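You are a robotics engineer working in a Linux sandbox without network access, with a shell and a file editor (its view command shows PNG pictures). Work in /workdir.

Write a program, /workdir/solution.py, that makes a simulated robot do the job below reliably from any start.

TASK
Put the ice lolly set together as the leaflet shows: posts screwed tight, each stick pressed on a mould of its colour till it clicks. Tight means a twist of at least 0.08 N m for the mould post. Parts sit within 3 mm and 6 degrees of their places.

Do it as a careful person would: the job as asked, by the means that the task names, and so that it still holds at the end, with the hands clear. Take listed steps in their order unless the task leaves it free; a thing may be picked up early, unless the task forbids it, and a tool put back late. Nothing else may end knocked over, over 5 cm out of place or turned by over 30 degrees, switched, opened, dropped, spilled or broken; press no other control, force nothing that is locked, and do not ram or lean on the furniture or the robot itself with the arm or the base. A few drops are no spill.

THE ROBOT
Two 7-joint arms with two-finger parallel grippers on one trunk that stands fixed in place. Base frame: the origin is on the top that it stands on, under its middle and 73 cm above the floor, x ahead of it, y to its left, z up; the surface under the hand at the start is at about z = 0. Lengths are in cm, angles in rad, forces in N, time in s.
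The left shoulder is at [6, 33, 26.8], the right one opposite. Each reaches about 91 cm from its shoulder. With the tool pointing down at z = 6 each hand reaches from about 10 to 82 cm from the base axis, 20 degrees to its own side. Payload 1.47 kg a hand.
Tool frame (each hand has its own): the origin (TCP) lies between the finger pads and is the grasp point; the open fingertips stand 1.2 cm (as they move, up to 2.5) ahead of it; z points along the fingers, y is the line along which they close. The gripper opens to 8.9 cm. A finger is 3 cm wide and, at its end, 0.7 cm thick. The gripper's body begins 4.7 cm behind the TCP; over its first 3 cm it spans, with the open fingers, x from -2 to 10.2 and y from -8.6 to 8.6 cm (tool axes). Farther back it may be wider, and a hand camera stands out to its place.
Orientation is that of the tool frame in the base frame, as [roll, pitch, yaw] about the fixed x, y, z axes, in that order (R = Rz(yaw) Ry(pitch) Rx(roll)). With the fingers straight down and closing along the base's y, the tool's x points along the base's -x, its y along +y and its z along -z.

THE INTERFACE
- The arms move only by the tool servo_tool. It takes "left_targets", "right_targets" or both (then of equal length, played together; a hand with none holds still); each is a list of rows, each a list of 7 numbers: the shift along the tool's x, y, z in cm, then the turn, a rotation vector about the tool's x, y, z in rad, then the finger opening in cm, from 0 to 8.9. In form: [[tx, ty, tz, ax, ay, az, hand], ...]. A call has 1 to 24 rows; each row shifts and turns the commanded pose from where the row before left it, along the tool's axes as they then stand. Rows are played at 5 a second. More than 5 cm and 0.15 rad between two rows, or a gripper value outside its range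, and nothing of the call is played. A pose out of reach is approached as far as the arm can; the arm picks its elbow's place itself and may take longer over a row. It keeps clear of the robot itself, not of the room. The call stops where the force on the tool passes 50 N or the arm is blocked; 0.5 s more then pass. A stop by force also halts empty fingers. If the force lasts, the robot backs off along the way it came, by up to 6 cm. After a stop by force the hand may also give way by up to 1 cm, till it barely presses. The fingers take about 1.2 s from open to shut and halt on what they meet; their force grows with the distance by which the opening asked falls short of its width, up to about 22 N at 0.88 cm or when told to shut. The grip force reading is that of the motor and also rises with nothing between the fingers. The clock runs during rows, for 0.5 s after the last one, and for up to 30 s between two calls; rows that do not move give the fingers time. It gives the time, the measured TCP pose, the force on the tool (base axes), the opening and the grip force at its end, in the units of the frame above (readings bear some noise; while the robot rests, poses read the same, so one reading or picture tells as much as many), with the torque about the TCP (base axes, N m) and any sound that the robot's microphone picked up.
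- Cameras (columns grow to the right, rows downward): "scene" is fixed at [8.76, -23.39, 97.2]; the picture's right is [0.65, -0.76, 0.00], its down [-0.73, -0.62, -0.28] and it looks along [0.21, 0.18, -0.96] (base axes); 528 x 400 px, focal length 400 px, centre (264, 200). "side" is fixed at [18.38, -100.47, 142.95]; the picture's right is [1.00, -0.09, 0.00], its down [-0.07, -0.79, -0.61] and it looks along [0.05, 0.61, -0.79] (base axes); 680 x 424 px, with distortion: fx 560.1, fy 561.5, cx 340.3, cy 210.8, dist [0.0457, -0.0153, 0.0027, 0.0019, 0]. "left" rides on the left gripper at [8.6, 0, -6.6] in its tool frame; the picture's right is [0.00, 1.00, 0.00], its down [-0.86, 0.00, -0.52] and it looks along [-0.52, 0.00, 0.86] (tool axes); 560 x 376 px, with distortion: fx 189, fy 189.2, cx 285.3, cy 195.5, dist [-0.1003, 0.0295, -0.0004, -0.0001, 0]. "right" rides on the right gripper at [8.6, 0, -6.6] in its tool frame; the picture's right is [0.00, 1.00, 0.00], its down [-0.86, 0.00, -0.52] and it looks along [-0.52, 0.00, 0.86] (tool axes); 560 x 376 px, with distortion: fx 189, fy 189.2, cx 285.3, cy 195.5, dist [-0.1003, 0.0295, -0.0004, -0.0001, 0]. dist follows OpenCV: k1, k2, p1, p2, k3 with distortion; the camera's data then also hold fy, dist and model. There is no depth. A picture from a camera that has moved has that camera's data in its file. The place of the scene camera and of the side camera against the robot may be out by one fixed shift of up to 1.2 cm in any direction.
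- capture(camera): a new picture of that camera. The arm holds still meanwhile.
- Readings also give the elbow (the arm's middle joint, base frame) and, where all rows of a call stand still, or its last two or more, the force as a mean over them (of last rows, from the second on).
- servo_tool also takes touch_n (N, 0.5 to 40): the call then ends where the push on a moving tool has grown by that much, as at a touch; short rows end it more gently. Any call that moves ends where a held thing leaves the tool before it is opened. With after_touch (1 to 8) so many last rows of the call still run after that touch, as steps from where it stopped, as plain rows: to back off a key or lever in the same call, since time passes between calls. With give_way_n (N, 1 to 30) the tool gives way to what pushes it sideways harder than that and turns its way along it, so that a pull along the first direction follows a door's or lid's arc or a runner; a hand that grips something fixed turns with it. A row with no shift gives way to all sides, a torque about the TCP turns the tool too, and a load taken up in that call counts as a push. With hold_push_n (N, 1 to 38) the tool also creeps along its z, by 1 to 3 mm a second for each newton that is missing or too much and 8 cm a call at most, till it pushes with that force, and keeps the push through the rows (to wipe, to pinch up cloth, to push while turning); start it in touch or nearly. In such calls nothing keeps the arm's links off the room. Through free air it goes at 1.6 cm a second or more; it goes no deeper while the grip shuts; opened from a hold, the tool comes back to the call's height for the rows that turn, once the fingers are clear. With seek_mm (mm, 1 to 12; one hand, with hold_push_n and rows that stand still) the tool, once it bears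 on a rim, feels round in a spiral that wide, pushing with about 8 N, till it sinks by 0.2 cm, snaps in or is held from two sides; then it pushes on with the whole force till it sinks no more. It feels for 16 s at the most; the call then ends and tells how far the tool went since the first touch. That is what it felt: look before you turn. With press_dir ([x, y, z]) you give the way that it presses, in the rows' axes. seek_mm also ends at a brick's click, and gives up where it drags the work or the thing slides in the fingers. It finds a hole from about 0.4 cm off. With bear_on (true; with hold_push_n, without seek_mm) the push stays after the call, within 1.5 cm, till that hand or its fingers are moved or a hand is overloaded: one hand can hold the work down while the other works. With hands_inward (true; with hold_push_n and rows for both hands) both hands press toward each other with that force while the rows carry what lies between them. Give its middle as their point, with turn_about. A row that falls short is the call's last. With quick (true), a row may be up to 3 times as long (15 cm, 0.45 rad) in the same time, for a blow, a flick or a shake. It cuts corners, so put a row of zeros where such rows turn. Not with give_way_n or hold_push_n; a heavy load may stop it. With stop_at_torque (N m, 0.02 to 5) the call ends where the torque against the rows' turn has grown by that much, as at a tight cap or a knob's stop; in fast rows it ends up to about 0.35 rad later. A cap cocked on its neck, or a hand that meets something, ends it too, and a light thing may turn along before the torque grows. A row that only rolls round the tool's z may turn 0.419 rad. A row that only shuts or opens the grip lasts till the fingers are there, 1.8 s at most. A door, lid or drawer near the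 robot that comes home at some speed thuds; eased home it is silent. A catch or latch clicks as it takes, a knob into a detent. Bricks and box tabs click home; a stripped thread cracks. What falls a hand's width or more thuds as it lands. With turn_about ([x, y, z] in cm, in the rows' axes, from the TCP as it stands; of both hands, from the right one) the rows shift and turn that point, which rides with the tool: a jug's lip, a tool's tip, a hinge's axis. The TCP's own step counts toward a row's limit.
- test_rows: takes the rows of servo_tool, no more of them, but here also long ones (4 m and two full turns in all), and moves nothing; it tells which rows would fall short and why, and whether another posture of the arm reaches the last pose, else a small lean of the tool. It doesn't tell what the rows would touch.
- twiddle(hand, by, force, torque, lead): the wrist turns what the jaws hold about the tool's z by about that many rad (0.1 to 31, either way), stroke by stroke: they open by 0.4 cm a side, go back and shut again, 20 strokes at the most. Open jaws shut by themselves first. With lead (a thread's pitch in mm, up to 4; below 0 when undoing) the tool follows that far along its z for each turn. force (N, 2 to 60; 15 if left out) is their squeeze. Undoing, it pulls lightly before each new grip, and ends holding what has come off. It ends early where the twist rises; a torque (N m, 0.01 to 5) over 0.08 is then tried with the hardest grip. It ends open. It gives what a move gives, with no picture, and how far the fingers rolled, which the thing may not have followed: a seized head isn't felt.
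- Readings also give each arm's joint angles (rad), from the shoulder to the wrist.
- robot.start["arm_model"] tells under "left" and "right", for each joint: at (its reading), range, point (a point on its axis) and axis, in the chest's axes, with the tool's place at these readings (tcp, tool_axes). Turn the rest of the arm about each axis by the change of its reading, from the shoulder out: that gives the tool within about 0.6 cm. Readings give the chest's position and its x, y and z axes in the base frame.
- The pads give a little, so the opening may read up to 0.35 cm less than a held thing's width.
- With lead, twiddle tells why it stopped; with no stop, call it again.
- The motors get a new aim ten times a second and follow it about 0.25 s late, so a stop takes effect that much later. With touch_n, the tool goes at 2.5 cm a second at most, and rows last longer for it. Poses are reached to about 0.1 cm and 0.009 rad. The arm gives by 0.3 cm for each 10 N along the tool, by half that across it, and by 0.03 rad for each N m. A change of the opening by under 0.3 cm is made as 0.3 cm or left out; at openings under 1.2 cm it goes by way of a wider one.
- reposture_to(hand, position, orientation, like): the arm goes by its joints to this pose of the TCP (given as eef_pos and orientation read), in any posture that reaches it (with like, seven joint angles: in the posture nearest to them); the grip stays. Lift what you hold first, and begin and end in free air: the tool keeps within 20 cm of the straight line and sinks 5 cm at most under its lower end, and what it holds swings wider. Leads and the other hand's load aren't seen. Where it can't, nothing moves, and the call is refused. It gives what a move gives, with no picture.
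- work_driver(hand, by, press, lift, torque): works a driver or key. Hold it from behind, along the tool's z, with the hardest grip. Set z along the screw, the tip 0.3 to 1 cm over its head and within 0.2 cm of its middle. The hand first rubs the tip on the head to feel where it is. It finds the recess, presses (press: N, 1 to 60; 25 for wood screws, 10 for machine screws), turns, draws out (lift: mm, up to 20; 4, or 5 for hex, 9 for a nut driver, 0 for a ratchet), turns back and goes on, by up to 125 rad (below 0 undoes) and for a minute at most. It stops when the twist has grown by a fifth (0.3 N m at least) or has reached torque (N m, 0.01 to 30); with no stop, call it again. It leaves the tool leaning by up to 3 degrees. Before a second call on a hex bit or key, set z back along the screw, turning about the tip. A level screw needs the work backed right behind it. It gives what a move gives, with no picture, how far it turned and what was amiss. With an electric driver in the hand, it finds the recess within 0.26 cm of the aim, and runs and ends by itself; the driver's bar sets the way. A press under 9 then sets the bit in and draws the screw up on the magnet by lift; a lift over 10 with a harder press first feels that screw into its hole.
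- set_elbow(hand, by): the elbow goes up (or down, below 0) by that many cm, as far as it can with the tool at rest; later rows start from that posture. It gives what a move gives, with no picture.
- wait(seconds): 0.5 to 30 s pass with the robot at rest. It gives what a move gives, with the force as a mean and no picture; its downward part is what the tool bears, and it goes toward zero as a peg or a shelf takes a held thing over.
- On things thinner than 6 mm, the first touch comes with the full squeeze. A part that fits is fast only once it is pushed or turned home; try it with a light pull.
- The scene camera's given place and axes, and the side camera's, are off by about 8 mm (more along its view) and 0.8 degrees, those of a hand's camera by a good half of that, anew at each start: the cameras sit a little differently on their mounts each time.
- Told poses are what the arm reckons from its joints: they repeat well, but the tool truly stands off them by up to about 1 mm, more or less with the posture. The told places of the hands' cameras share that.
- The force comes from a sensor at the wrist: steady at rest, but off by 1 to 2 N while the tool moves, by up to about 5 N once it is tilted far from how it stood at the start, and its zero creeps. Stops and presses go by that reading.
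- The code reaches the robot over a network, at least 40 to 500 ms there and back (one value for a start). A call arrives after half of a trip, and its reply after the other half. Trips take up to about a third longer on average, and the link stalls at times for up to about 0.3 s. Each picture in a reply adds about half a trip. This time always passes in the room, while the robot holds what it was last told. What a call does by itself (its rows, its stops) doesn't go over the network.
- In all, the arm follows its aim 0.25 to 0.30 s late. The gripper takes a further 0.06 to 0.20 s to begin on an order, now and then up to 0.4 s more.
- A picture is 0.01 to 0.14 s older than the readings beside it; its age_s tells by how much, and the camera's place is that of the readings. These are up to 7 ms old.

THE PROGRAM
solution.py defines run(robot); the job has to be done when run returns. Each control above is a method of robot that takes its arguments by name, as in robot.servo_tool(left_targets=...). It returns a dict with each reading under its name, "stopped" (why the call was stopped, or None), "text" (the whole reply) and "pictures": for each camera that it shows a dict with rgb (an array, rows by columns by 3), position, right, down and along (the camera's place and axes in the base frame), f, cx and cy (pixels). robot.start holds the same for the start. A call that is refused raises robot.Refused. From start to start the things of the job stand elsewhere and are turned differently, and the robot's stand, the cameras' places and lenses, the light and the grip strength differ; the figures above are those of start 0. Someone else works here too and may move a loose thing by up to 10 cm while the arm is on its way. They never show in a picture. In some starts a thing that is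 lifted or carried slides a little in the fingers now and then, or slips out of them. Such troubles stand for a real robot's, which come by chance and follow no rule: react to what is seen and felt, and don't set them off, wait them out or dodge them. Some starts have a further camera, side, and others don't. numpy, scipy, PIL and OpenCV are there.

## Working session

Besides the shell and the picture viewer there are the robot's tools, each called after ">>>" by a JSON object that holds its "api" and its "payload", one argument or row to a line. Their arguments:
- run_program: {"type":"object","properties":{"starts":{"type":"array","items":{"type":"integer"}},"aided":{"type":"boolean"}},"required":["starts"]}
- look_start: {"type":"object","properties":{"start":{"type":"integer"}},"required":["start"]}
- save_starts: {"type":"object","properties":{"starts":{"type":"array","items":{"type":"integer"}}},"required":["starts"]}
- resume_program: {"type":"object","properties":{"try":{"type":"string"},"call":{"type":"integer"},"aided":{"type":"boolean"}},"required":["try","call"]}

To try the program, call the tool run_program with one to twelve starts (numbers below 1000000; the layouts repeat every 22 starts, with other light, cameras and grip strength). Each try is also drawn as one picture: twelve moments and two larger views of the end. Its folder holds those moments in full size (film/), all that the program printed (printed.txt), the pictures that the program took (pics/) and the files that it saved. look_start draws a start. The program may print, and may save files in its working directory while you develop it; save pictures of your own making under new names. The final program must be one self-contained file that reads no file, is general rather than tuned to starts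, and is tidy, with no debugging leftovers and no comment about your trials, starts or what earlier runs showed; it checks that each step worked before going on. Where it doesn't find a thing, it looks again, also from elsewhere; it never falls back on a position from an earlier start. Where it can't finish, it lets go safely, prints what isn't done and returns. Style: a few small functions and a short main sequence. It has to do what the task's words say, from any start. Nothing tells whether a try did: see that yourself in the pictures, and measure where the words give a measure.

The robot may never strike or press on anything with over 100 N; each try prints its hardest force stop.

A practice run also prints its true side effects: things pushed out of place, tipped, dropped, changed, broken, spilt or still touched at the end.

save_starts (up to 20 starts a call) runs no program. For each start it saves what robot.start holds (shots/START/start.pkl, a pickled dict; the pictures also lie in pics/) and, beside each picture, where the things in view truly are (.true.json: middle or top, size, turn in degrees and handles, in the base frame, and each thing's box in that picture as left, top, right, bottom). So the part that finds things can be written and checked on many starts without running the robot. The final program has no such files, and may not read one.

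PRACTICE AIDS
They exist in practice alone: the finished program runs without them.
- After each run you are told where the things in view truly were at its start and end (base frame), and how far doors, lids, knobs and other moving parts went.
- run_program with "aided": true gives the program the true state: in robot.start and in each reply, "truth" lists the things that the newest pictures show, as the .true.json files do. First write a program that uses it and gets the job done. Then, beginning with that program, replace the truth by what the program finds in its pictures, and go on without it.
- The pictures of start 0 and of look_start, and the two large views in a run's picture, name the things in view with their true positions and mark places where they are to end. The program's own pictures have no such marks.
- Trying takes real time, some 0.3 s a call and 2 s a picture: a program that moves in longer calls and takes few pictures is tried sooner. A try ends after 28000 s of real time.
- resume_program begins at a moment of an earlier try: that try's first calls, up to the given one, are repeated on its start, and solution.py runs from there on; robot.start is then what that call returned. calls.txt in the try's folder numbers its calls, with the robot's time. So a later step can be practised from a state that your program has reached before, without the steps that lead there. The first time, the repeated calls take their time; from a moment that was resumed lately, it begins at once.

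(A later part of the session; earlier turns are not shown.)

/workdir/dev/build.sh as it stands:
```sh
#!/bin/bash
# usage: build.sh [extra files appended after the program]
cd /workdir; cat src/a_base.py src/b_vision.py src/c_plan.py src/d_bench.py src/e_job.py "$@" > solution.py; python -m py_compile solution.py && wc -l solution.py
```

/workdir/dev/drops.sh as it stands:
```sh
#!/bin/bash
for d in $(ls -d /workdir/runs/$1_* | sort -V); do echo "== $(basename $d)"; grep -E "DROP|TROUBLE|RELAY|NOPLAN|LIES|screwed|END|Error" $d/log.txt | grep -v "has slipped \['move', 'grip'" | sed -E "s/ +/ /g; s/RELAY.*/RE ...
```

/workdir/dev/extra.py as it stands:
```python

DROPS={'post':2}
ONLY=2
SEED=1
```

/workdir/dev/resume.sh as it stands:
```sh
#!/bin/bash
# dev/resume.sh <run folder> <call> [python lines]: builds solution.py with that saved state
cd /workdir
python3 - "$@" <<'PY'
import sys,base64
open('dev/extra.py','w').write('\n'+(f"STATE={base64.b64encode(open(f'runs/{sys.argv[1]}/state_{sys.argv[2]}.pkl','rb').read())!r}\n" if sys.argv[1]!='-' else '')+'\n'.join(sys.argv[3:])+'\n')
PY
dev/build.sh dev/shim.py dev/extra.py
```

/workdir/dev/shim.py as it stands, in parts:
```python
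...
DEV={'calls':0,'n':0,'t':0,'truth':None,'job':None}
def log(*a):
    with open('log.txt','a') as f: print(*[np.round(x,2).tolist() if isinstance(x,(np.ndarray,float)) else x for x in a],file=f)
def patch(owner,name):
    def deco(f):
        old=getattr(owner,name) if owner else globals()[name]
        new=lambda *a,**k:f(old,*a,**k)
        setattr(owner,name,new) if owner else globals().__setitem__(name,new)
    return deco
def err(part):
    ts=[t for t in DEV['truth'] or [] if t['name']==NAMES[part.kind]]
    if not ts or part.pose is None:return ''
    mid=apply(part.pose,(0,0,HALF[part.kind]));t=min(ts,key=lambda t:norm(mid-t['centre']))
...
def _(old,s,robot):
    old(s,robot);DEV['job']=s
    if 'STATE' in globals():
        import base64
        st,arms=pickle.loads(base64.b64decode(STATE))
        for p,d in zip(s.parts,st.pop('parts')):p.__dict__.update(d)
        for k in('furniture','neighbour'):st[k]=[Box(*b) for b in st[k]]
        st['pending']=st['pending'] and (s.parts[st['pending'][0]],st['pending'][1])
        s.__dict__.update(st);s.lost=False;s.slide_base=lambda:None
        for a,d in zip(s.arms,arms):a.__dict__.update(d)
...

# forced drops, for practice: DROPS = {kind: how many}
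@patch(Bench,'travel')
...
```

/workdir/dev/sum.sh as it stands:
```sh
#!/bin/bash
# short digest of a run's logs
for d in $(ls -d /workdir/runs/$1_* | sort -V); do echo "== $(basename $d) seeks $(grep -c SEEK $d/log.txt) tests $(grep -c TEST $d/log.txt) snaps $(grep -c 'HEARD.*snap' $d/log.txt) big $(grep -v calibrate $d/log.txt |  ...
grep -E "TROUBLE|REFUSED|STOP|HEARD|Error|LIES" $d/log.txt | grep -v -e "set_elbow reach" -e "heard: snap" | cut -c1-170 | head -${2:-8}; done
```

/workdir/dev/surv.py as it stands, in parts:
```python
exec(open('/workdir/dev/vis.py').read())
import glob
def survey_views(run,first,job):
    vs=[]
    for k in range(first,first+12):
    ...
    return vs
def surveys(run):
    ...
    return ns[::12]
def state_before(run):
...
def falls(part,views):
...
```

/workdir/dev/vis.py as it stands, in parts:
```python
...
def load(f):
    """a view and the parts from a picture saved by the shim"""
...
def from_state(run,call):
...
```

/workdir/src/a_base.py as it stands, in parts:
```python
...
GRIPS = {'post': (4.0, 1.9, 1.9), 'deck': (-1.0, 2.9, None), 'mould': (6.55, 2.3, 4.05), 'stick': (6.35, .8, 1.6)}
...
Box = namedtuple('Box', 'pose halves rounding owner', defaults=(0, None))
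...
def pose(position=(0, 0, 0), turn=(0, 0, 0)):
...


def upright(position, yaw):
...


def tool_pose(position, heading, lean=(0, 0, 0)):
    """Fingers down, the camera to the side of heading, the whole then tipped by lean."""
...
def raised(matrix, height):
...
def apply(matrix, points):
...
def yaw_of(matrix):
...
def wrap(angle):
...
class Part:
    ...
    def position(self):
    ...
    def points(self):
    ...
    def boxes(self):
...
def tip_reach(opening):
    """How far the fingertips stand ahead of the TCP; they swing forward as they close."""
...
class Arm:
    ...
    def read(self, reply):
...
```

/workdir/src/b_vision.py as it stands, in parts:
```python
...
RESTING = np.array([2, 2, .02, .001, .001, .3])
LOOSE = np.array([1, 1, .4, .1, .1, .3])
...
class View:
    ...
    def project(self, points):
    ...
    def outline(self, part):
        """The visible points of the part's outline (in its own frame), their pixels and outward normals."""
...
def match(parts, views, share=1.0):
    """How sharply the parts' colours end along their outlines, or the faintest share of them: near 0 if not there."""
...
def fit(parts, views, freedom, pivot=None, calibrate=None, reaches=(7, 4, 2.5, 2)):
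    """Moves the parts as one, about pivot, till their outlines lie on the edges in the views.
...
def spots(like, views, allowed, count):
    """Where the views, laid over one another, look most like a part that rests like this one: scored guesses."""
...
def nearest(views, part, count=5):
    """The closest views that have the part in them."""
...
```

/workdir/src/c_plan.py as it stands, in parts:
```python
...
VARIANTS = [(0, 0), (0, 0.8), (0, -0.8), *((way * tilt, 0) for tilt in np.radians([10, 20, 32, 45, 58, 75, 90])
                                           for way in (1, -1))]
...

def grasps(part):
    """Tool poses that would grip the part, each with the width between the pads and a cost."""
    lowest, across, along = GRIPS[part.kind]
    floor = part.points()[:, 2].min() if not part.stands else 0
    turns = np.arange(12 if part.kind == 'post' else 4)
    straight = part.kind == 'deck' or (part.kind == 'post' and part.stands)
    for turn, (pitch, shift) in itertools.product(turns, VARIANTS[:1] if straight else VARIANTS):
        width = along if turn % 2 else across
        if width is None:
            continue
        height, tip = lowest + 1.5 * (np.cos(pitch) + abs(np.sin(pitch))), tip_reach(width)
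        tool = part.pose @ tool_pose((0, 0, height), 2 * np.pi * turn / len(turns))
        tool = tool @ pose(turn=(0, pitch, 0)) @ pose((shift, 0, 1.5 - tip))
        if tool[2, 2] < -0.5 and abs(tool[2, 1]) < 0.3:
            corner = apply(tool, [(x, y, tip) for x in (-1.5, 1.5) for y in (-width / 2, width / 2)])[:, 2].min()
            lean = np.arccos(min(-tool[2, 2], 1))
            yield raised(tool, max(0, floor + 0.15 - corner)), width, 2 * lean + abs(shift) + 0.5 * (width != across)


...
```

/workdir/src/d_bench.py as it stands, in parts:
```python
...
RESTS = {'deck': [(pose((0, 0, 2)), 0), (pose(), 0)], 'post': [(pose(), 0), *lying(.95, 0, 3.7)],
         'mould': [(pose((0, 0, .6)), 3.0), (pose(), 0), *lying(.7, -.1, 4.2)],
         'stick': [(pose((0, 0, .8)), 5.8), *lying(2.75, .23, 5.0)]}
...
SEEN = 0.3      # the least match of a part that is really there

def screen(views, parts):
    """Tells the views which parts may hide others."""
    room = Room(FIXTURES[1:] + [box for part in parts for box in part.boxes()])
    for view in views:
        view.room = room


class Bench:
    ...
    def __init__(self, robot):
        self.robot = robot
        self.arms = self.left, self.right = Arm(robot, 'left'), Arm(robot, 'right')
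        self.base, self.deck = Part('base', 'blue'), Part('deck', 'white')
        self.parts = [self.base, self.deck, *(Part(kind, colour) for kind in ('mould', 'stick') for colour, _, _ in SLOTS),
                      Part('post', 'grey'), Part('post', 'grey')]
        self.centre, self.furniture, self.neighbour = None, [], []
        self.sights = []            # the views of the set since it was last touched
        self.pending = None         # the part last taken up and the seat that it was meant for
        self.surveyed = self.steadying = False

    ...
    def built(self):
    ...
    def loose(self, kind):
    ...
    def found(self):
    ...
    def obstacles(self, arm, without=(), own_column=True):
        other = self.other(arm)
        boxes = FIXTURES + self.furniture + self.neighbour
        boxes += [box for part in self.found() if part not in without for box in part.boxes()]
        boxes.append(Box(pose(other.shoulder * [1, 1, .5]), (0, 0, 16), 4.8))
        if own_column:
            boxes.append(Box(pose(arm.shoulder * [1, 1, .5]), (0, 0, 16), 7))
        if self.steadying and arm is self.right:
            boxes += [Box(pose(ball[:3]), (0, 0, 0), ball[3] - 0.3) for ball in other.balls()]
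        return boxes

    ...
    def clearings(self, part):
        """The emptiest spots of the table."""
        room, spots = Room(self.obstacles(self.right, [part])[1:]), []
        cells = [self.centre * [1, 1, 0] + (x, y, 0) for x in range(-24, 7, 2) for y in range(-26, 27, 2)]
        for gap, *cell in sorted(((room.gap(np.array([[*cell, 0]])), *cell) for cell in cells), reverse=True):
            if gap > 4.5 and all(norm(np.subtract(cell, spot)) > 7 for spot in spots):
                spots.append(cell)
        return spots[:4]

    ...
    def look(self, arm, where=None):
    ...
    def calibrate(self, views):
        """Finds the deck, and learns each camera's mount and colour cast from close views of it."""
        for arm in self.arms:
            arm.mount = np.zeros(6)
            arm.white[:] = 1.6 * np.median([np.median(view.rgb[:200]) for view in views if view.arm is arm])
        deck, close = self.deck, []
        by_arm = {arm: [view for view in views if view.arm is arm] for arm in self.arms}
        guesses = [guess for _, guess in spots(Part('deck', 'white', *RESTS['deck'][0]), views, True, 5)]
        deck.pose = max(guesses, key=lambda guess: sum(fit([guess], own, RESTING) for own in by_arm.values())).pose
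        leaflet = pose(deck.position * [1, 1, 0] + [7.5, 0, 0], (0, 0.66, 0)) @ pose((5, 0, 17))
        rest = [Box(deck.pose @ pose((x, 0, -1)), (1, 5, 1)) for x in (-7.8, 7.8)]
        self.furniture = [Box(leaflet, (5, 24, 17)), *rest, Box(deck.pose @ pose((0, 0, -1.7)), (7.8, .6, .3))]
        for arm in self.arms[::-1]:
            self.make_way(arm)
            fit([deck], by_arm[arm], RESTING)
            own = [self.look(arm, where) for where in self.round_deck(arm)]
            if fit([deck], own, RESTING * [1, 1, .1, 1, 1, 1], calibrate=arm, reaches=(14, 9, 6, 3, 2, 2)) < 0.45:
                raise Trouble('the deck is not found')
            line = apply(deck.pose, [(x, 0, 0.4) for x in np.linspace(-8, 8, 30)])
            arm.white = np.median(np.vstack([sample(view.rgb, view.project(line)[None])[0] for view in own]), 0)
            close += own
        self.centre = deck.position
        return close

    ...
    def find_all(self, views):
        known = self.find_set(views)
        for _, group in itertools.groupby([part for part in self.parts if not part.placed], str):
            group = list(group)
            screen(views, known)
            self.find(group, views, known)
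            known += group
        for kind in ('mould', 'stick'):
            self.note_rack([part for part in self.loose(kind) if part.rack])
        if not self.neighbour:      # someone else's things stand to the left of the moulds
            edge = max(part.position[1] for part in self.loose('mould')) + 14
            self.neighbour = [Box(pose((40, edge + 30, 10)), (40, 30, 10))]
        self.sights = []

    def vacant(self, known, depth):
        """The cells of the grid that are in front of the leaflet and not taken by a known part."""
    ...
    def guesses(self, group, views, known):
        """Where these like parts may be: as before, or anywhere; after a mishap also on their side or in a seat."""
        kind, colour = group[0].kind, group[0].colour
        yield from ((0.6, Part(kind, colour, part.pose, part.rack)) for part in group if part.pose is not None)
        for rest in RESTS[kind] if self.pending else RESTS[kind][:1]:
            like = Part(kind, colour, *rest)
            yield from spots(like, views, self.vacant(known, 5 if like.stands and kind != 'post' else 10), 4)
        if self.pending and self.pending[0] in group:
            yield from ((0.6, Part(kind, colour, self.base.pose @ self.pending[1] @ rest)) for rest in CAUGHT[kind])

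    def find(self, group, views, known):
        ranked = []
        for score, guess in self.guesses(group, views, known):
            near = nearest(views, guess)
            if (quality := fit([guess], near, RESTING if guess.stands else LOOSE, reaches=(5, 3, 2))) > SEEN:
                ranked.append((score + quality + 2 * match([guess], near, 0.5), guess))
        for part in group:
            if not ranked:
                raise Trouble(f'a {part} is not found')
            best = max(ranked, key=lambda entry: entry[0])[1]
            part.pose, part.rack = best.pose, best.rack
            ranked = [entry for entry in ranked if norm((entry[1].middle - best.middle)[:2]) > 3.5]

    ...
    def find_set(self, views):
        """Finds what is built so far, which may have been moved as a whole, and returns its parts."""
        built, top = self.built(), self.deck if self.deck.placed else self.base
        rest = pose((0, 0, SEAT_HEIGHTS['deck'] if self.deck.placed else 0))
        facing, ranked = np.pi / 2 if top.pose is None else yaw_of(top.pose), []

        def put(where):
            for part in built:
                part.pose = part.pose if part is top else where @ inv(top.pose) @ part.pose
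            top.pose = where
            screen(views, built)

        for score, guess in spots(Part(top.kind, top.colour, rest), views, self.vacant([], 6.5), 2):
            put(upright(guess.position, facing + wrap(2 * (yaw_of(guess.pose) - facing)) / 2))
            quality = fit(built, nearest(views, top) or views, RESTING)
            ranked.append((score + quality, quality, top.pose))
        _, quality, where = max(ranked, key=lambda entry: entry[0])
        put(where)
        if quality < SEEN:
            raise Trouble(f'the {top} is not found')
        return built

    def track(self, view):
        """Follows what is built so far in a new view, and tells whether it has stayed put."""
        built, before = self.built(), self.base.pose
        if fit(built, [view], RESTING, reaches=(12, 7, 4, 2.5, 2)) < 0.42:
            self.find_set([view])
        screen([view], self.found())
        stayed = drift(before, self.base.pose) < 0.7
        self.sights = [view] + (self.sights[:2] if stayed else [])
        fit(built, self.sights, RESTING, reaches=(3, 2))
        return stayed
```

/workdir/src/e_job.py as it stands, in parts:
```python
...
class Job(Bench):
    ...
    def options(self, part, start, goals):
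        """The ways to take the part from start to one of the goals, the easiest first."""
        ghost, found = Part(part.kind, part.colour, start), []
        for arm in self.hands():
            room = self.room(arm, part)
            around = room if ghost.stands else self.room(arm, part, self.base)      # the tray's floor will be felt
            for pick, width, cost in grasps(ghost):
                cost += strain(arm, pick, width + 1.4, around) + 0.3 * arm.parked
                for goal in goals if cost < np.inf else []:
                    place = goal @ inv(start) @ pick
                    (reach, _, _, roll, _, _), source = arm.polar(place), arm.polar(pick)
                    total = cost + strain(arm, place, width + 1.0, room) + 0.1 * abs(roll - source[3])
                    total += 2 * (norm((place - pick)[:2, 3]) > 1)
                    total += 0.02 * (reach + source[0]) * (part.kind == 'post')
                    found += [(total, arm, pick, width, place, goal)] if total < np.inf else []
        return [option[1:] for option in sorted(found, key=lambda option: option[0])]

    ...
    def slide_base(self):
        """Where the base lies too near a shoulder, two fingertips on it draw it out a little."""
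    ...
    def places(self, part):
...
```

```bash
cd /workdir; cat > dev/s4.py <<'E'
exec(open('/workdir/dev/surv.py').read())
rows=[]
for run,k,c in (('048_start68',1,(40,-5.7,3.4)),('048_start71',0,(42.7,-12.1,6.1)),('048_start72',0,(52.2,-1.7,1)),('048_start74',0,(27.7,-41,4.1))):
    job=from_state(run,state_before(run)[-1]);views=survey_views(run,surveys(run)[k],job);screen(views,[])
    print(run,{(tuple(t['centre']),t['yaw'],t['tilt']) for v in views for t in v.r['truth'] if t['name']=='mould post'},[a.white for a in job.arms])
    g=Part('post','grey',pose(np.array(c)-[0,0,3.7]));ims=[]
    for v in nearest(views,g,5):
        x,y=v.project(np.array([c],float))[0].round().astype(int);x0,y0=np.clip([x-40,y-40],0,[480,296])
        ims.append(cv2.resize((255*(v.picture['rgb'][y0:y0+80,x0:x0+80]/255.)**.8).astype(np.uint8),None,fx=2.75,fy=2.75,interpolation=cv2.INTER_CUBIC))
    rows.append(np.hstack(ims))
cv2.imwrite('/workdir/v/a.png',np.vstack(rows)[...,::-1])
E
python dev/s4.py; grep -vE "fit (cal|tr)|TEST" runs/048_start69/log.txt | sed -n 22,62p | cut -c1-150
```

```text
048_start68 {((23.2, -9.7, 4.5), -44.0, 0), ((40.0, -5.7, 3.4), 44.0, 90)} [array([144.64, 142.79, 135.92], dtype=float32), array([138.29, 146.09, 142.53], dtype=float32)]
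048_start71 {((38.8, -45.8, 3.7), 58.0, 0), ((42.7, -12.1, 6.1), 59.0, 0)} [array([206.79, 224.49, 229.99], dtype=float32), array([157.28, 167.31, 170.71], dtype=float32)]
048_start72 {((52.2, -1.7, 1.0), -10.0, 90), ((46.3, -39.3, 3.7), 93.0, 0)} [array([144.72, 153.92, 161.21], dtype=float32), array([152.35, 159.49, 167.85], dtype=float32)]
048_start74 {((27.7, -41.0, 4.1), -18.0, 0), ((47.4, -46.9, 3.7), 87.0, 0)} [array([145.77, 149.77, 152.4 ], dtype=float32), array([124.81, 134.98, 139.72], dtype=float32)]
  plan grey post left 1.9 [42.68, -0.71, 6.5, 1.86, -0.0, -0.0] [37.6, -1.1, 7.31, 1.67, 0.0, -0.0]
   fit approach 12 q 0.74 d 0.2 e [-0.22, 0.02, 0.0, 0.0, 0.0]
   gripped 1.91
   DROP grey post 0.72 [23.14, -0.39, 10.38]
   TROUBLE 90.2 the grey post has slipped ['move', 'grip', 'play', 'servo']
    reposture_to left [-0.934, -0.326, -0.01, 1.991, -0.007, 1.478, 1.6]
survey 136.5 cpu 7.27 pic 25
      grey post [32.51, 5.4, 1.06] 159 LIES
      grey post [42.41, -34.33, 3.7] 61 
t 136.5 post call 82
  RELAY grey post [32.51, 5.4, 1.06] [[40.19, 7.1], [44.19, 13.1], [34.19, 3.1], [20.19, -26.9]]
  NOPLAN grey post [31.16, 1.96, 1.02] 32
    set_elbow right [-0.33, -0.408, 0.522, 2.176, 0.206, 1.332, 0.106]
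   STOP 149.5 set_elbow reach
  plan grey post right 1.9 [49.0, 0.98, 3.03, 0.22, -0.23, 0.1] [17.7, 0.46, 2.89, 0.33, -0.19, 0.19]
   fit approach 25 q 0.95 d 0.3 e [-0.04, -0.0, 0.06, 0.0, 90.0]
   gripped 1.87
   lower 2.5 True [-0.09, 0.12, -0.11] 0.6 
   set down [20.19, -26.9, 0.95] False
  RELAY grey post [20.19, -26.9, 0.95] [[40.19, 7.1], [44.19, 13.1], [34.19, 3.1], [20.19, -26.9]]
  plan grey post right 1.9 [18.17, 0.46, 3.06, 0.32, -0.39, 0.39] [17.43, 0.45, 6.6, -2.81, -0.72, 0.72]
   fit approach 26 q 0.65 d 0.35 e [-0.03, 0.02, 0.05, 0.0, 90.0]
   gripped 1.87
   lower 2.5 True [-0.11, -0.0, 0.02] 0.8 
   set down [20.19, -26.9, 3.7] True
    reposture_to right [-0.932, -0.326, -0.017, 1.995, -0.002, 1.475, 1.6]
  NOPLAN grey post [20.19, -26.9, 0.0] 12
  plan grey post right 1.9 [36.44, -0.04, 6.5, 1.1, -0.0, 0.0] [22.32, 0.61, 7.3, 1.01, 0.0, 0.0]
   fit approach 27 q 0.78 d 0.47 e [-0.07, -0.13, 0.0, 0.0, 0.0]
   gripped 1.87
   fit regard 28 q 0.56 d 0.17 e [0.01, 0.1, 0.11, 0.0, 1.0]
   fit regard 29 q 0.71 d 0.02 e [-0.06, 0.0, 0.04, 0.0, 0.0]
   TROUBLE 242.9 the blue base is not found ['enter', 'line_up', 'track', 'find_set']
   lower 7.0 True [-15.41, -17.11, -0.82] 0.9 
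    reposture_to right [-0.908, -0.33, -0.037, 1.995, -0.009, 1.475, -1.159]
survey 295.1 cpu 6.24 pic 42
      grey post [20.1, -26.97, 3.7] -51 
      grey post [42.22, -34.75, 3.7] 24 
t 295.1 post call 185
    reposture_to right [-0.955, -0.326, 0.003, 1.991, -0.002, 1.477, 0.295]
  NOPLAN grey post [20.1, -26.97, 0.0] 12
```

View /workdir/v/a.png

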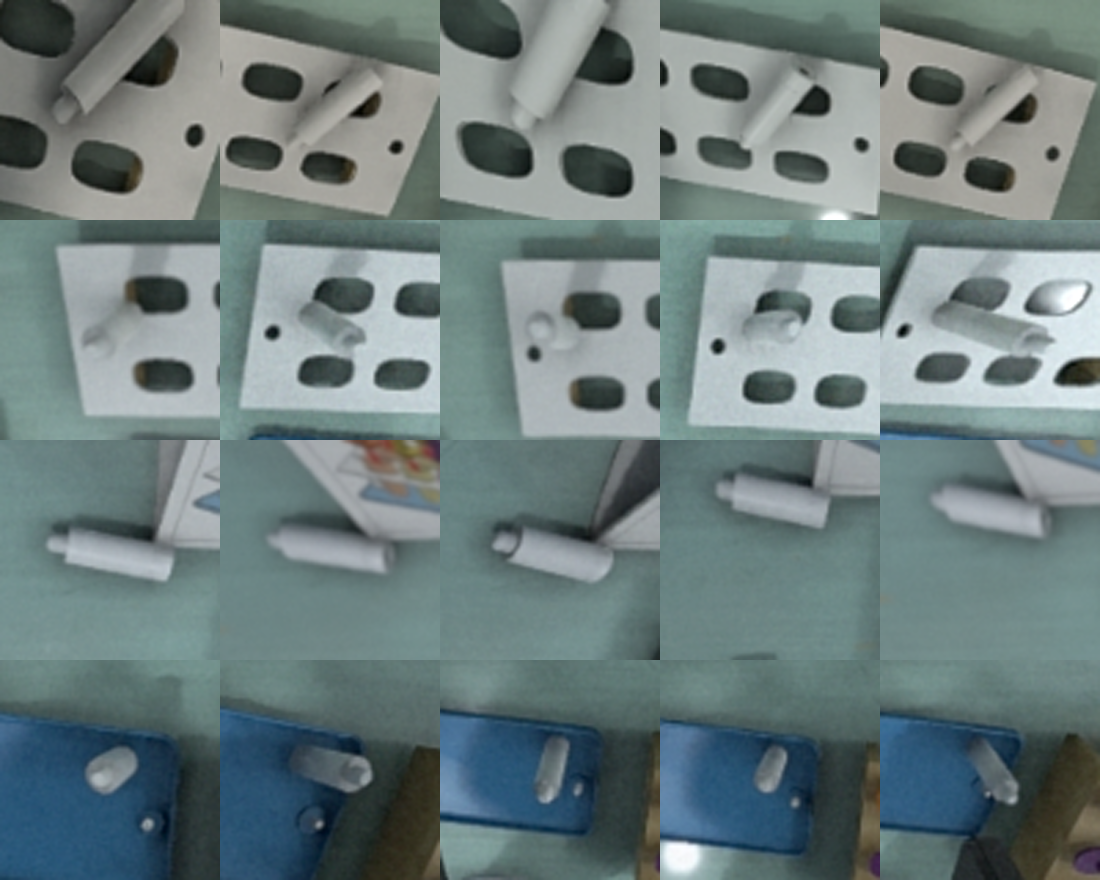

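```bash
cd /workdir; cat > dev/s5.py <<'E'
exec(open('/workdir/dev/surv.py').read())
ims=[]
for k in (28,29):
    v,job,part=load(f'/workdir/runs/048_start69/{k:03d}_line_up.pkl');print(err(job.base,v.r['truth']),match([job.base],[v]))
    im=(255*(v.picture['rgb']/255.)**.8).astype(np.uint8).copy()
    for q in v.outline(job.base)[1]:cv2.circle(im,tuple(q.round().astype(int).tolist()),0,(255,255,0),-1)
    print(fit([job.base],[v],RESTING,reaches=(12,7,4,2.5,2)),err(job.base,v.r['truth']));ims.append(im)
cv2.imwrite('/workdir/v/a.png',np.hstack(ims)[...,::-1])
E
python dev/s5.py; grep -h "fit track" runs/04[2678]*/log.txt | awk '{print $5}' | sort -n | head -12 | paste -sd' '
```

```text
[-0.18 -0.03 -0.05 -0.19] 0.4420858157462761
0.4115452165486383 [ 0.01 -0.01 -0.03 -0.26]
[ 0.34 -7.   -0.03 -0.34] 0.20879491155400223
0.3562965123490854 [ 0.28 -5.66 -0.02 -0.49]
0.42 0.44 0.5 0.5 0.51 0.52 0.53 0.54 0.55 0.56 0.56 0.56
```

View /workdir/v/a.png

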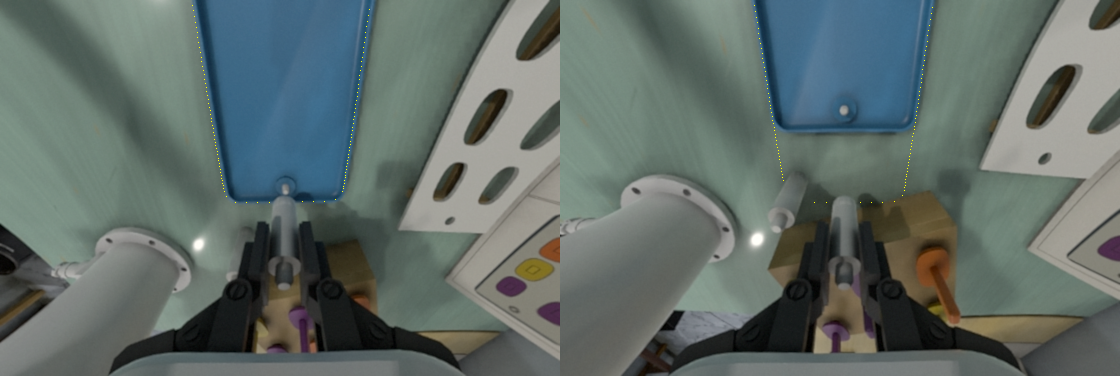

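```bash
cd /workdir; cat > dev/s6.py <<'E'
exec(open('/workdir/dev/surv.py').read())
rng=np.random.default_rng(0);out={}
fs=sorted(glob.glob('/workdir/runs/04[68]*/*_line_up.pkl')+glob.glob('/workdir/runs/04[68]*/*_finish.pkl')+glob.glob('/workdir/runs/04[68]*/*slide_base.pkl')+glob.glob('/workdir/runs/030*/0[12]*_line_up.pkl')+glob.glob('/workdir/runs/030*/0[12]*_finish.pkl'))
def stats(built,v):
    f=np.sort(np.concatenate([falls(p,[v]) for p in built]));return [f.mean(),f[:len(f)//5].mean(),f[:len(f)//3].mean(),(f>.12).mean(),len(f)]
for f in fs:
    v,job,part=load(f);built=job.built();stage='deck' if job.deck.placed else 'base'
    if part is job.deck and not job.deck.placed and job.deck.position[2]>8 and norm((job.deck.position-job.base.position)[:2])<5:continue
    if norm(err(job.base,v.r['truth'])[:2])>3:continue
    P0=[p.pose for p in built];fit(built,[v],RESTING,reaches=(12,7,4,2.5,2));e=err(job.base,v.r['truth'])
    out.setdefault((stage,'legit',bool(norm(e[:2])<.6)),[]).append(stats(built,v)+[f[14:]])
    for k in range(2):
        a=rng.uniform(0,6.3) if k else yaw_of(job.base.pose)+np.pi*rng.integers(2)+rng.normal(0,.05);D=pose(rng.uniform(1.5,10)*np.array([np.cos(a),np.sin(a),0]))
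        for p,T in zip(built,P0):p.pose=D@T
        screen([v],job.found());fit(built,[v],RESTING,reaches=(12,7,4,2.5,2));e=err(job.base,v.r['truth'])
        out.setdefault((stage,'moved',bool(norm(e[:2])<.6)),[]).append(stats(built,v)+[f[14:]])
pickle.dump(out,open('/tmp/s6.pkl','wb'))
for k,r in sorted(out.items()):
    a=np.array([x[:5] for x in r]);print(k,len(a));print(np.percentile(a,[0,2,10,50] if k[2] else [50,90,98,100],axis=0).T)
E
time python dev/s6.py
```

```text
('base', 'legit', True) 103
[[  0.47   0.51   0.6    0.79]
 [  0.15   0.18   0.26   0.46]
 [  0.26   0.28   0.35   0.57]
 [  0.89   0.93   0.96   0.99]
 [ 91.    98.12 124.8  186.  ]]
('base', 'moved', False) 188
[[  0.32   0.5    0.61   0.71]
 [ -0.     0.     0.08   0.33]
 [ -0.     0.01   0.22   0.44]
 [  0.43   0.66   0.86   0.94]
 [186.5  267.6  309.86 340.  ]]
('base', 'moved', True) 18
[[  0.51   0.52   0.53   0.7 ]
 [  0.14   0.18   0.28   0.43]
 [  0.26   0.28   0.33   0.5 ]
 [  0.89   0.91   0.95   0.99]
 [106.   107.02 109.7  175.5 ]]
('deck', 'legit', True) 166
[[  0.48   0.54   0.61   0.71]
 [ -0.06   0.     0.07   0.31]
 [  0.08   0.09   0.19   0.39]
 [  0.79   0.82   0.88   0.97]
 [186.   195.   281.   356.5 ]]
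('deck', 'moved', False) 315
[[  0.14   0.36   0.49   0.62]
 [ -0.06  -0.02  -0.     0.14]
 [ -0.03  -0.01   0.01   0.25]
 [  0.28   0.55   0.68   0.89]
 [354.   510.6  640.   873.  ]]
('deck', 'moved', True) 17
[[  0.42   0.42   0.43   0.51]
 [ -0.08  -0.08  -0.06  -0.02]
 [  0.01   0.01   0.02   0.07]
 [  0.69   0.7    0.73   0.79]
 [237.   244.68 307.2  422.  ]]
real	0m45.820s
user	0m45.756s
sys	0m0.192s
```

```bash
cd /workdir; python - <<'E'
def sub(p,*pairs):
    s=open(p).read()
    for a,b in pairs:
        assert s.count(a)==1,(p,a,s.count(a));s=s.replace(a,b)
    open(p,'w').write(s)
sub('src/d_bench.py',
('''def screen(views, parts):''','''def grade(parts, views, freedom, **options):
    """Fits the parts, and tells how surely they are there: a wrong guess is faint along a part of its outline."""
    quality = fit(parts, views, freedom, **options)
    return quality + 2 * match(parts, views, 0.5) if quality > SEEN else -np.inf


def screen(views, parts):'''),
('''            near = nearest(views, guess)
            if (quality := fit([guess], near, RESTING if guess.stands else LOOSE, reaches=(5, 3, 2))) > SEEN:
                ranked.append((score + quality + 2 * match([guess], near, 0.5), guess))
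''','''            score += grade([guess], nearest(views, guess), RESTING if guess.stands else LOOSE, reaches=(5, 3, 2))
            ranked += [(score, guess)] if score > -np.inf else []
'''),
('''            yield from spots(like, views, self.vacant(known, 5 if like.stands and kind != 'post' else 10), 4)
''','''            allowed = self.vacant(known, 5 if like.stands and kind != 'post' else 10)
            for score, guess in spots(like, views, allowed, 10 if self.pending else 4):
                in_tray = (abs(apply(inv(self.base.pose), guess.middle)[:2]) < (11, 5.3)).all()
                yield score, Part(kind, colour, raised(guess.pose, 0.4 * in_tray), guess.rack)
'''),
('''        for score, guess in spots(Part(top.kind, top.colour, rest), views, self.vacant([], 6.5), 2):
            put(upright(guess.position, facing + wrap(2 * (yaw_of(guess.pose) - facing)) / 2))
            quality = fit(built, nearest(views, top) or views, RESTING)
            ranked.append((score + quality, quality, top.pose))
        _, quality, where = max(ranked, key=lambda entry: entry[0])
        put(where)
        if quality < SEEN:
''','''        guesses = [guess.pose for _, guess in spots(Part(top.kind, top.colour, rest), views, self.vacant([], 6.5), 3)]
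        for guess in [top.pose] * (top.pose is not None) + guesses:
            put(upright(guess[:3, 3], facing + wrap(2 * (yaw_of(guess) - facing)) / 2))
            ranked.append((grade(built, nearest(views, top) or views, RESTING), top.pose))
        score, where = max(ranked, key=lambda entry: entry[0])
        put(where)
        if score == -np.inf:
'''),
('''        """Follows what is built so far in a new view, and tells whether it has stayed put."""
        built, before = self.built(), self.base.pose
        if fit(built, [view], RESTING, reaches=(12, 7, 4, 2.5, 2)) < 0.42:
            self.find_set([view])
''','''        """Follows what is built so far in a new view, in doubt also from higher up. Tells whether it stayed put."""
        built, before = self.built(), self.base.pose
        fit(built, [view], RESTING, reaches=(12, 7, 4, 2.5, 2))
        if match(built, [view], 1 / 3) < (0.07 if self.deck.placed else 0.25):
            self.find_set([view, self.look(view.arm, raised(view.arm.aim, 14))])
'''),
('''        cells = [self.centre * [1, 1, 0] + (x, y, 0) for x in range(-24, 7, 2) for y in range(-26, 27, 2)]
''','''        cells = [self.centre * [1, 1, 0] + (x, y, 0) for x in range(-24, 7, 2) for y in range(-26, 27, 2)]
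        cells = [cell for cell in cells if all(norm((cell - arm.shoulder)[:2]) > 25 for arm in self.arms)]
'''),
('''        leaflet = pose(deck.position * [1, 1, 0] + [7.5, 0, 0], (0, 0.66, 0)) @ pose((5, 0, 17))
        rest = [Box(deck.pose @ pose((x, 0, -1)), (1, 5, 1)) for x in (-7.8, 7.8)]
        self.furniture = [Box(leaflet, (5, 24, 17)), *rest, Box(deck.pose @ pose((0, 0, -1.7)), (7.8, .6, .3))]
''','''        self.furniture = [Box(deck.pose @ pose((x, 0, -1)), (1, 5, 1)) for x in (-7.8, 7.8)]        # the deck's rest
        self.furniture.append(Box(deck.pose @ pose((0, 0, -1.7)), (7.8, .6, .3)))
        self.leaflet_foot = deck.position * [1, 1, 0] + [7.5, 0, 0]
'''),
('''        self.centre, self.furniture, self.neighbour = None, [], []
''','''        self.centre, self.leaflet_foot, self.furniture, self.neighbour = None, None, [], []
'''),
('''        if own_column:
''','''        if self.leaflet_foot is not None:
            boxes.append(Box(pose(self.leaflet_foot, (0, 0.66, 0)) @ pose((5, 0, 17)), (5, 24, 17)))
        if own_column:
'''),
('''        if not self.neighbour:  ''','''        for part in self.parts:     # the leaflet leans behind the deck, and behind whatever has rolled up to it
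            if not part.stands:
                self.leaflet_foot[0] = np.clip(part.points()[:, 0].max(), self.leaflet_foot[0], self.centre[0] + 11)
        if not self.neighbour:  '''),
)
sub('src/c_plan.py',
('''def grasps(part):
    """Tool poses that would grip the part, each with the width between the pads and a cost."""
    lowest, across, along = GRIPS[part.kind]
    floor = part.points()[:, 2].min() if not part.stands else 0
    turns = np.arange(12 if part.kind == 'post' else 4)
    straight = part.kind == 'deck' or (part.kind == 'post' and part.stands)
    for turn, (pitch, shift) in itertools.product(turns, VARIANTS[:1] if straight else VARIANTS):
        width = along if turn % 2 else across
        if width is None:
            continue
        height, tip = lowest + 1.5 * (np.cos(pitch) + abs(np.sin(pitch))), tip_reach(width)
        tool = part.pose @ tool_pose((0, 0, height), 2 * np.pi * turn / len(turns))
        tool = tool @ pose(turn=(0, pitch, 0)) @ pose((shift, 0, 1.5 - tip))
        if tool[2, 2] < -0.5 and abs(tool[2, 1]) < 0.3:
            corner = apply(tool, [(x, y, tip) for x in (-1.5, 1.5) for y in (-width / 2, width / 2)])[:, 2].min()
            lean = np.arccos(min(-tool[2, 2], 1))
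            yield raised(tool, max(0, floor + 0.15 - corner)), width, 2 * lean + abs(shift) + 0.5 * (width != across)
''','''def holds_on(kind, stands):
    """Where the middle between the fingertips may be on a part, in its frame, with the width there and a cost."""
    lowest, across, along = GRIPS[kind]
    count = 12 if kind == 'post' else 4
    straight = kind == 'deck' or (kind == 'post' and stands)
    for turn, (pitch, shift) in itertools.product(range(count), VARIANTS[:1] if straight else VARIANTS):
        width, heading = along if turn % 2 else across, 2 * np.pi * turn / count
        height = lowest + 1.5 * (np.cos(pitch) + abs(np.sin(pitch)))
        if width is not None:
            tips = tool_pose((0, 0, height), heading) @ pose(turn=(0, pitch, 0)) @ pose((shift, 0, 1.5))
            yield tips, width, abs(shift) + 0.5 * (width != across)
        if kind == 'post' and not stands and pitch == 0:        # by its two ends
            for way in (1, -1):
                yield upright((0, 0, 3.7), heading) @ pose(turn=(way * np.pi / 2, 0, 0)) @ pose((shift, 0, .8)), 7.4, 3


def grasps(part):
    """Tool poses that would grip the part, each with the width between the pads and a cost."""
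    floor = 0 if part.stands else part.points()[:, 2].min()
    for tips, width, cost in holds_on(part.kind, part.stands):
        tips = part.pose @ tips
        if tips[2, 2] < -0.5 and abs(tips[2, 1]) < 0.3:
            corner = apply(tips, [(x, y, 0) for x in (-1.5, 1.5) for y in (-width / 2, width / 2)])[:, 2].min()
            tool = raised(tips, max(0, floor + 0.15 - corner)) @ pose((0, 0, -tip_reach(width)))
            yield tool, width, cost + 2 * np.arccos(min(-tool[2, 2], 1))
'''))
sub('src/e_job.py',
('''                    total += 2 * (norm((place - pick)[:2, 3]) > 1)
                    total += 0.02 * (reach + source[0]) * (part.kind == 'post')
''','''                    way = norm((goal - start)[:2, 3])
                    total += 2 * (way > 1) + (0.02 * (reach + source[0]) + 0.3 * way) * (part.kind == 'post')
'''))
sub('dev/shim.py',("for k in('furniture','neighbour'):st[k]=[Box(*b) for b in st[k]]","for k in('furniture','neighbour'):st[k]=[Box(*b) for b in st[k]]\n        if 'leaflet_foot' not in st:del st['furniture'][0];st['leaflet_foot']=st['centre']*[1,1,0]+[7.5,0,0]"),
("# forced drops","""@patch(Bench,'find_set')
def _(old,s,views):
    r=old(s,views)
    if len(views)==2:log('   DOUBT',DEV['n'],err(s.base))
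    return r

# forced drops"""))
sub('dev/vis.py',("for k in('furniture','neighbour'):st[k]=[Box(*b) for b in st[k]]","for k in('furniture','neighbour'):st[k]=[Box(*b) for b in st[k]]\n    if 'leaflet_foot' not in st:del st['furniture'][0];st['leaflet_foot']=st['centre']*[1,1,0]+[7.5,0,0]"))
E
cat > dev/s7.py <<'E'
exec(open('/workdir/dev/surv.py').read())
for run,k in (('048_start68',1),('048_start71',0),('048_start72',0),('048_start74',0),('048_start69',0),('048_start80',0),('047_start66',0),('046_start51',0)):
    calls=state_before(run);job=from_state(run,calls[1] if k==0 else calls[-1]);views=survey_views(run,surveys(run)[k],job);screen(views,job.found());t=time.time()
    tr={tuple(t['centre']) for v in views for t in v.r['truth'] if t['name']=='mould post'}
    try:job.find_all(views)
    except Trouble as e:print(e)
    print(run,tr,[p.middle for p in job.loose('post')],round(time.time()-t))
    for p in job.loose('post'):
        if p.stands:continue
        t=time.time();goals=job.places(p)
        for rest in [rest for rest, rack in RESTS[p.kind] if not rack][:-1]:
            rests = [upright(spot, yaw) @ rest for spot in job.clearings(p) for yaw in np.arange(8) * np.pi / 4]
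            goals = [where for where in rests if job.options(p, where, goals)];o=job.options(p,p.pose,goals)
            print('   ',len(goals),len(o),{x[2] for x in o},round(time.time()-t))
E
python dev/s7.py
```

```text
048_start68 {(40.0, -5.7, 3.4), (23.2, -9.7, 4.5)} [array([ 14.52, -48.67,   0.05])] 9
    16 0 set() 1
    7 0 set() 2
048_start71 {(38.8, -45.8, 3.7), (42.7, -12.1, 6.1)} [array([ 38.76, -45.84,   3.7 ]), array([ 14.85, -69.18,   0.26])] 10
    24 0 set() 2
    14 0 set() 5
048_start72 {(46.3, -39.3, 3.7), (52.2, -1.7, 1.0)} [array([52.14, -1.69,  0.86]), array([ 46.3 , -39.32,   3.7 ])] 11
    32 0 set() 2
    18 142 {7.4} 6
048_start74 {(47.4, -46.9, 3.7), (27.7, -41.0, 4.1)} [array([ 47.49, -46.99,   3.7 ]), array([ 27.82, -41.02,   4.1 ])] 10
048_start69 {(42.5, -34.3, 3.7), (32.8, 5.4, 1.0)} [array([32.51,  5.4 ,  1.06]), array([ 42.41, -34.33,   3.7 ])] 10
    32 0 set() 3
    21 399 {1.9, 7.4} 7
048_start80 {(35.5, -15.6, 3.7), (42.6, 15.2, 1.0)} [array([42.61, 14.98,  0.96]), array([ 35.53, -15.66,   3.7 ])] 10
    32 3 {1.9} 3
    15 273 {1.9, 7.4} 7
047_start66 {(36.2, -17.5, 3.7), (28.5, 9.1, 5.0)} [array([ 35.94, -17.56,   3.7 ]), array([28.4 ,  9.24,  4.91])] 10
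046_start51 {(25.5, -27.8, 1.4), (38.8, -42.4, 3.7)} [array([ 25.61, -27.9 ,   1.5 ]), array([ 38.74, -42.44,   3.7 ])] 10
    32 0 set() 3
    23 516 {1.9, 7.4} 7
```

```bash
cd /workdir; dev/resume.sh - - "DROPS={'post':2}" "ONLY=2" "SEED=1"; sed -i 's/DROP|TROUBLE/DROP|DOUBT|TROUBLE/' dev/drops.sh; sed -i 's/TROUBLE|REFUSED/TROUBLE|DOUBT|REFUSED/' dev/sum.sh
```

```text
1339 solution.py
```

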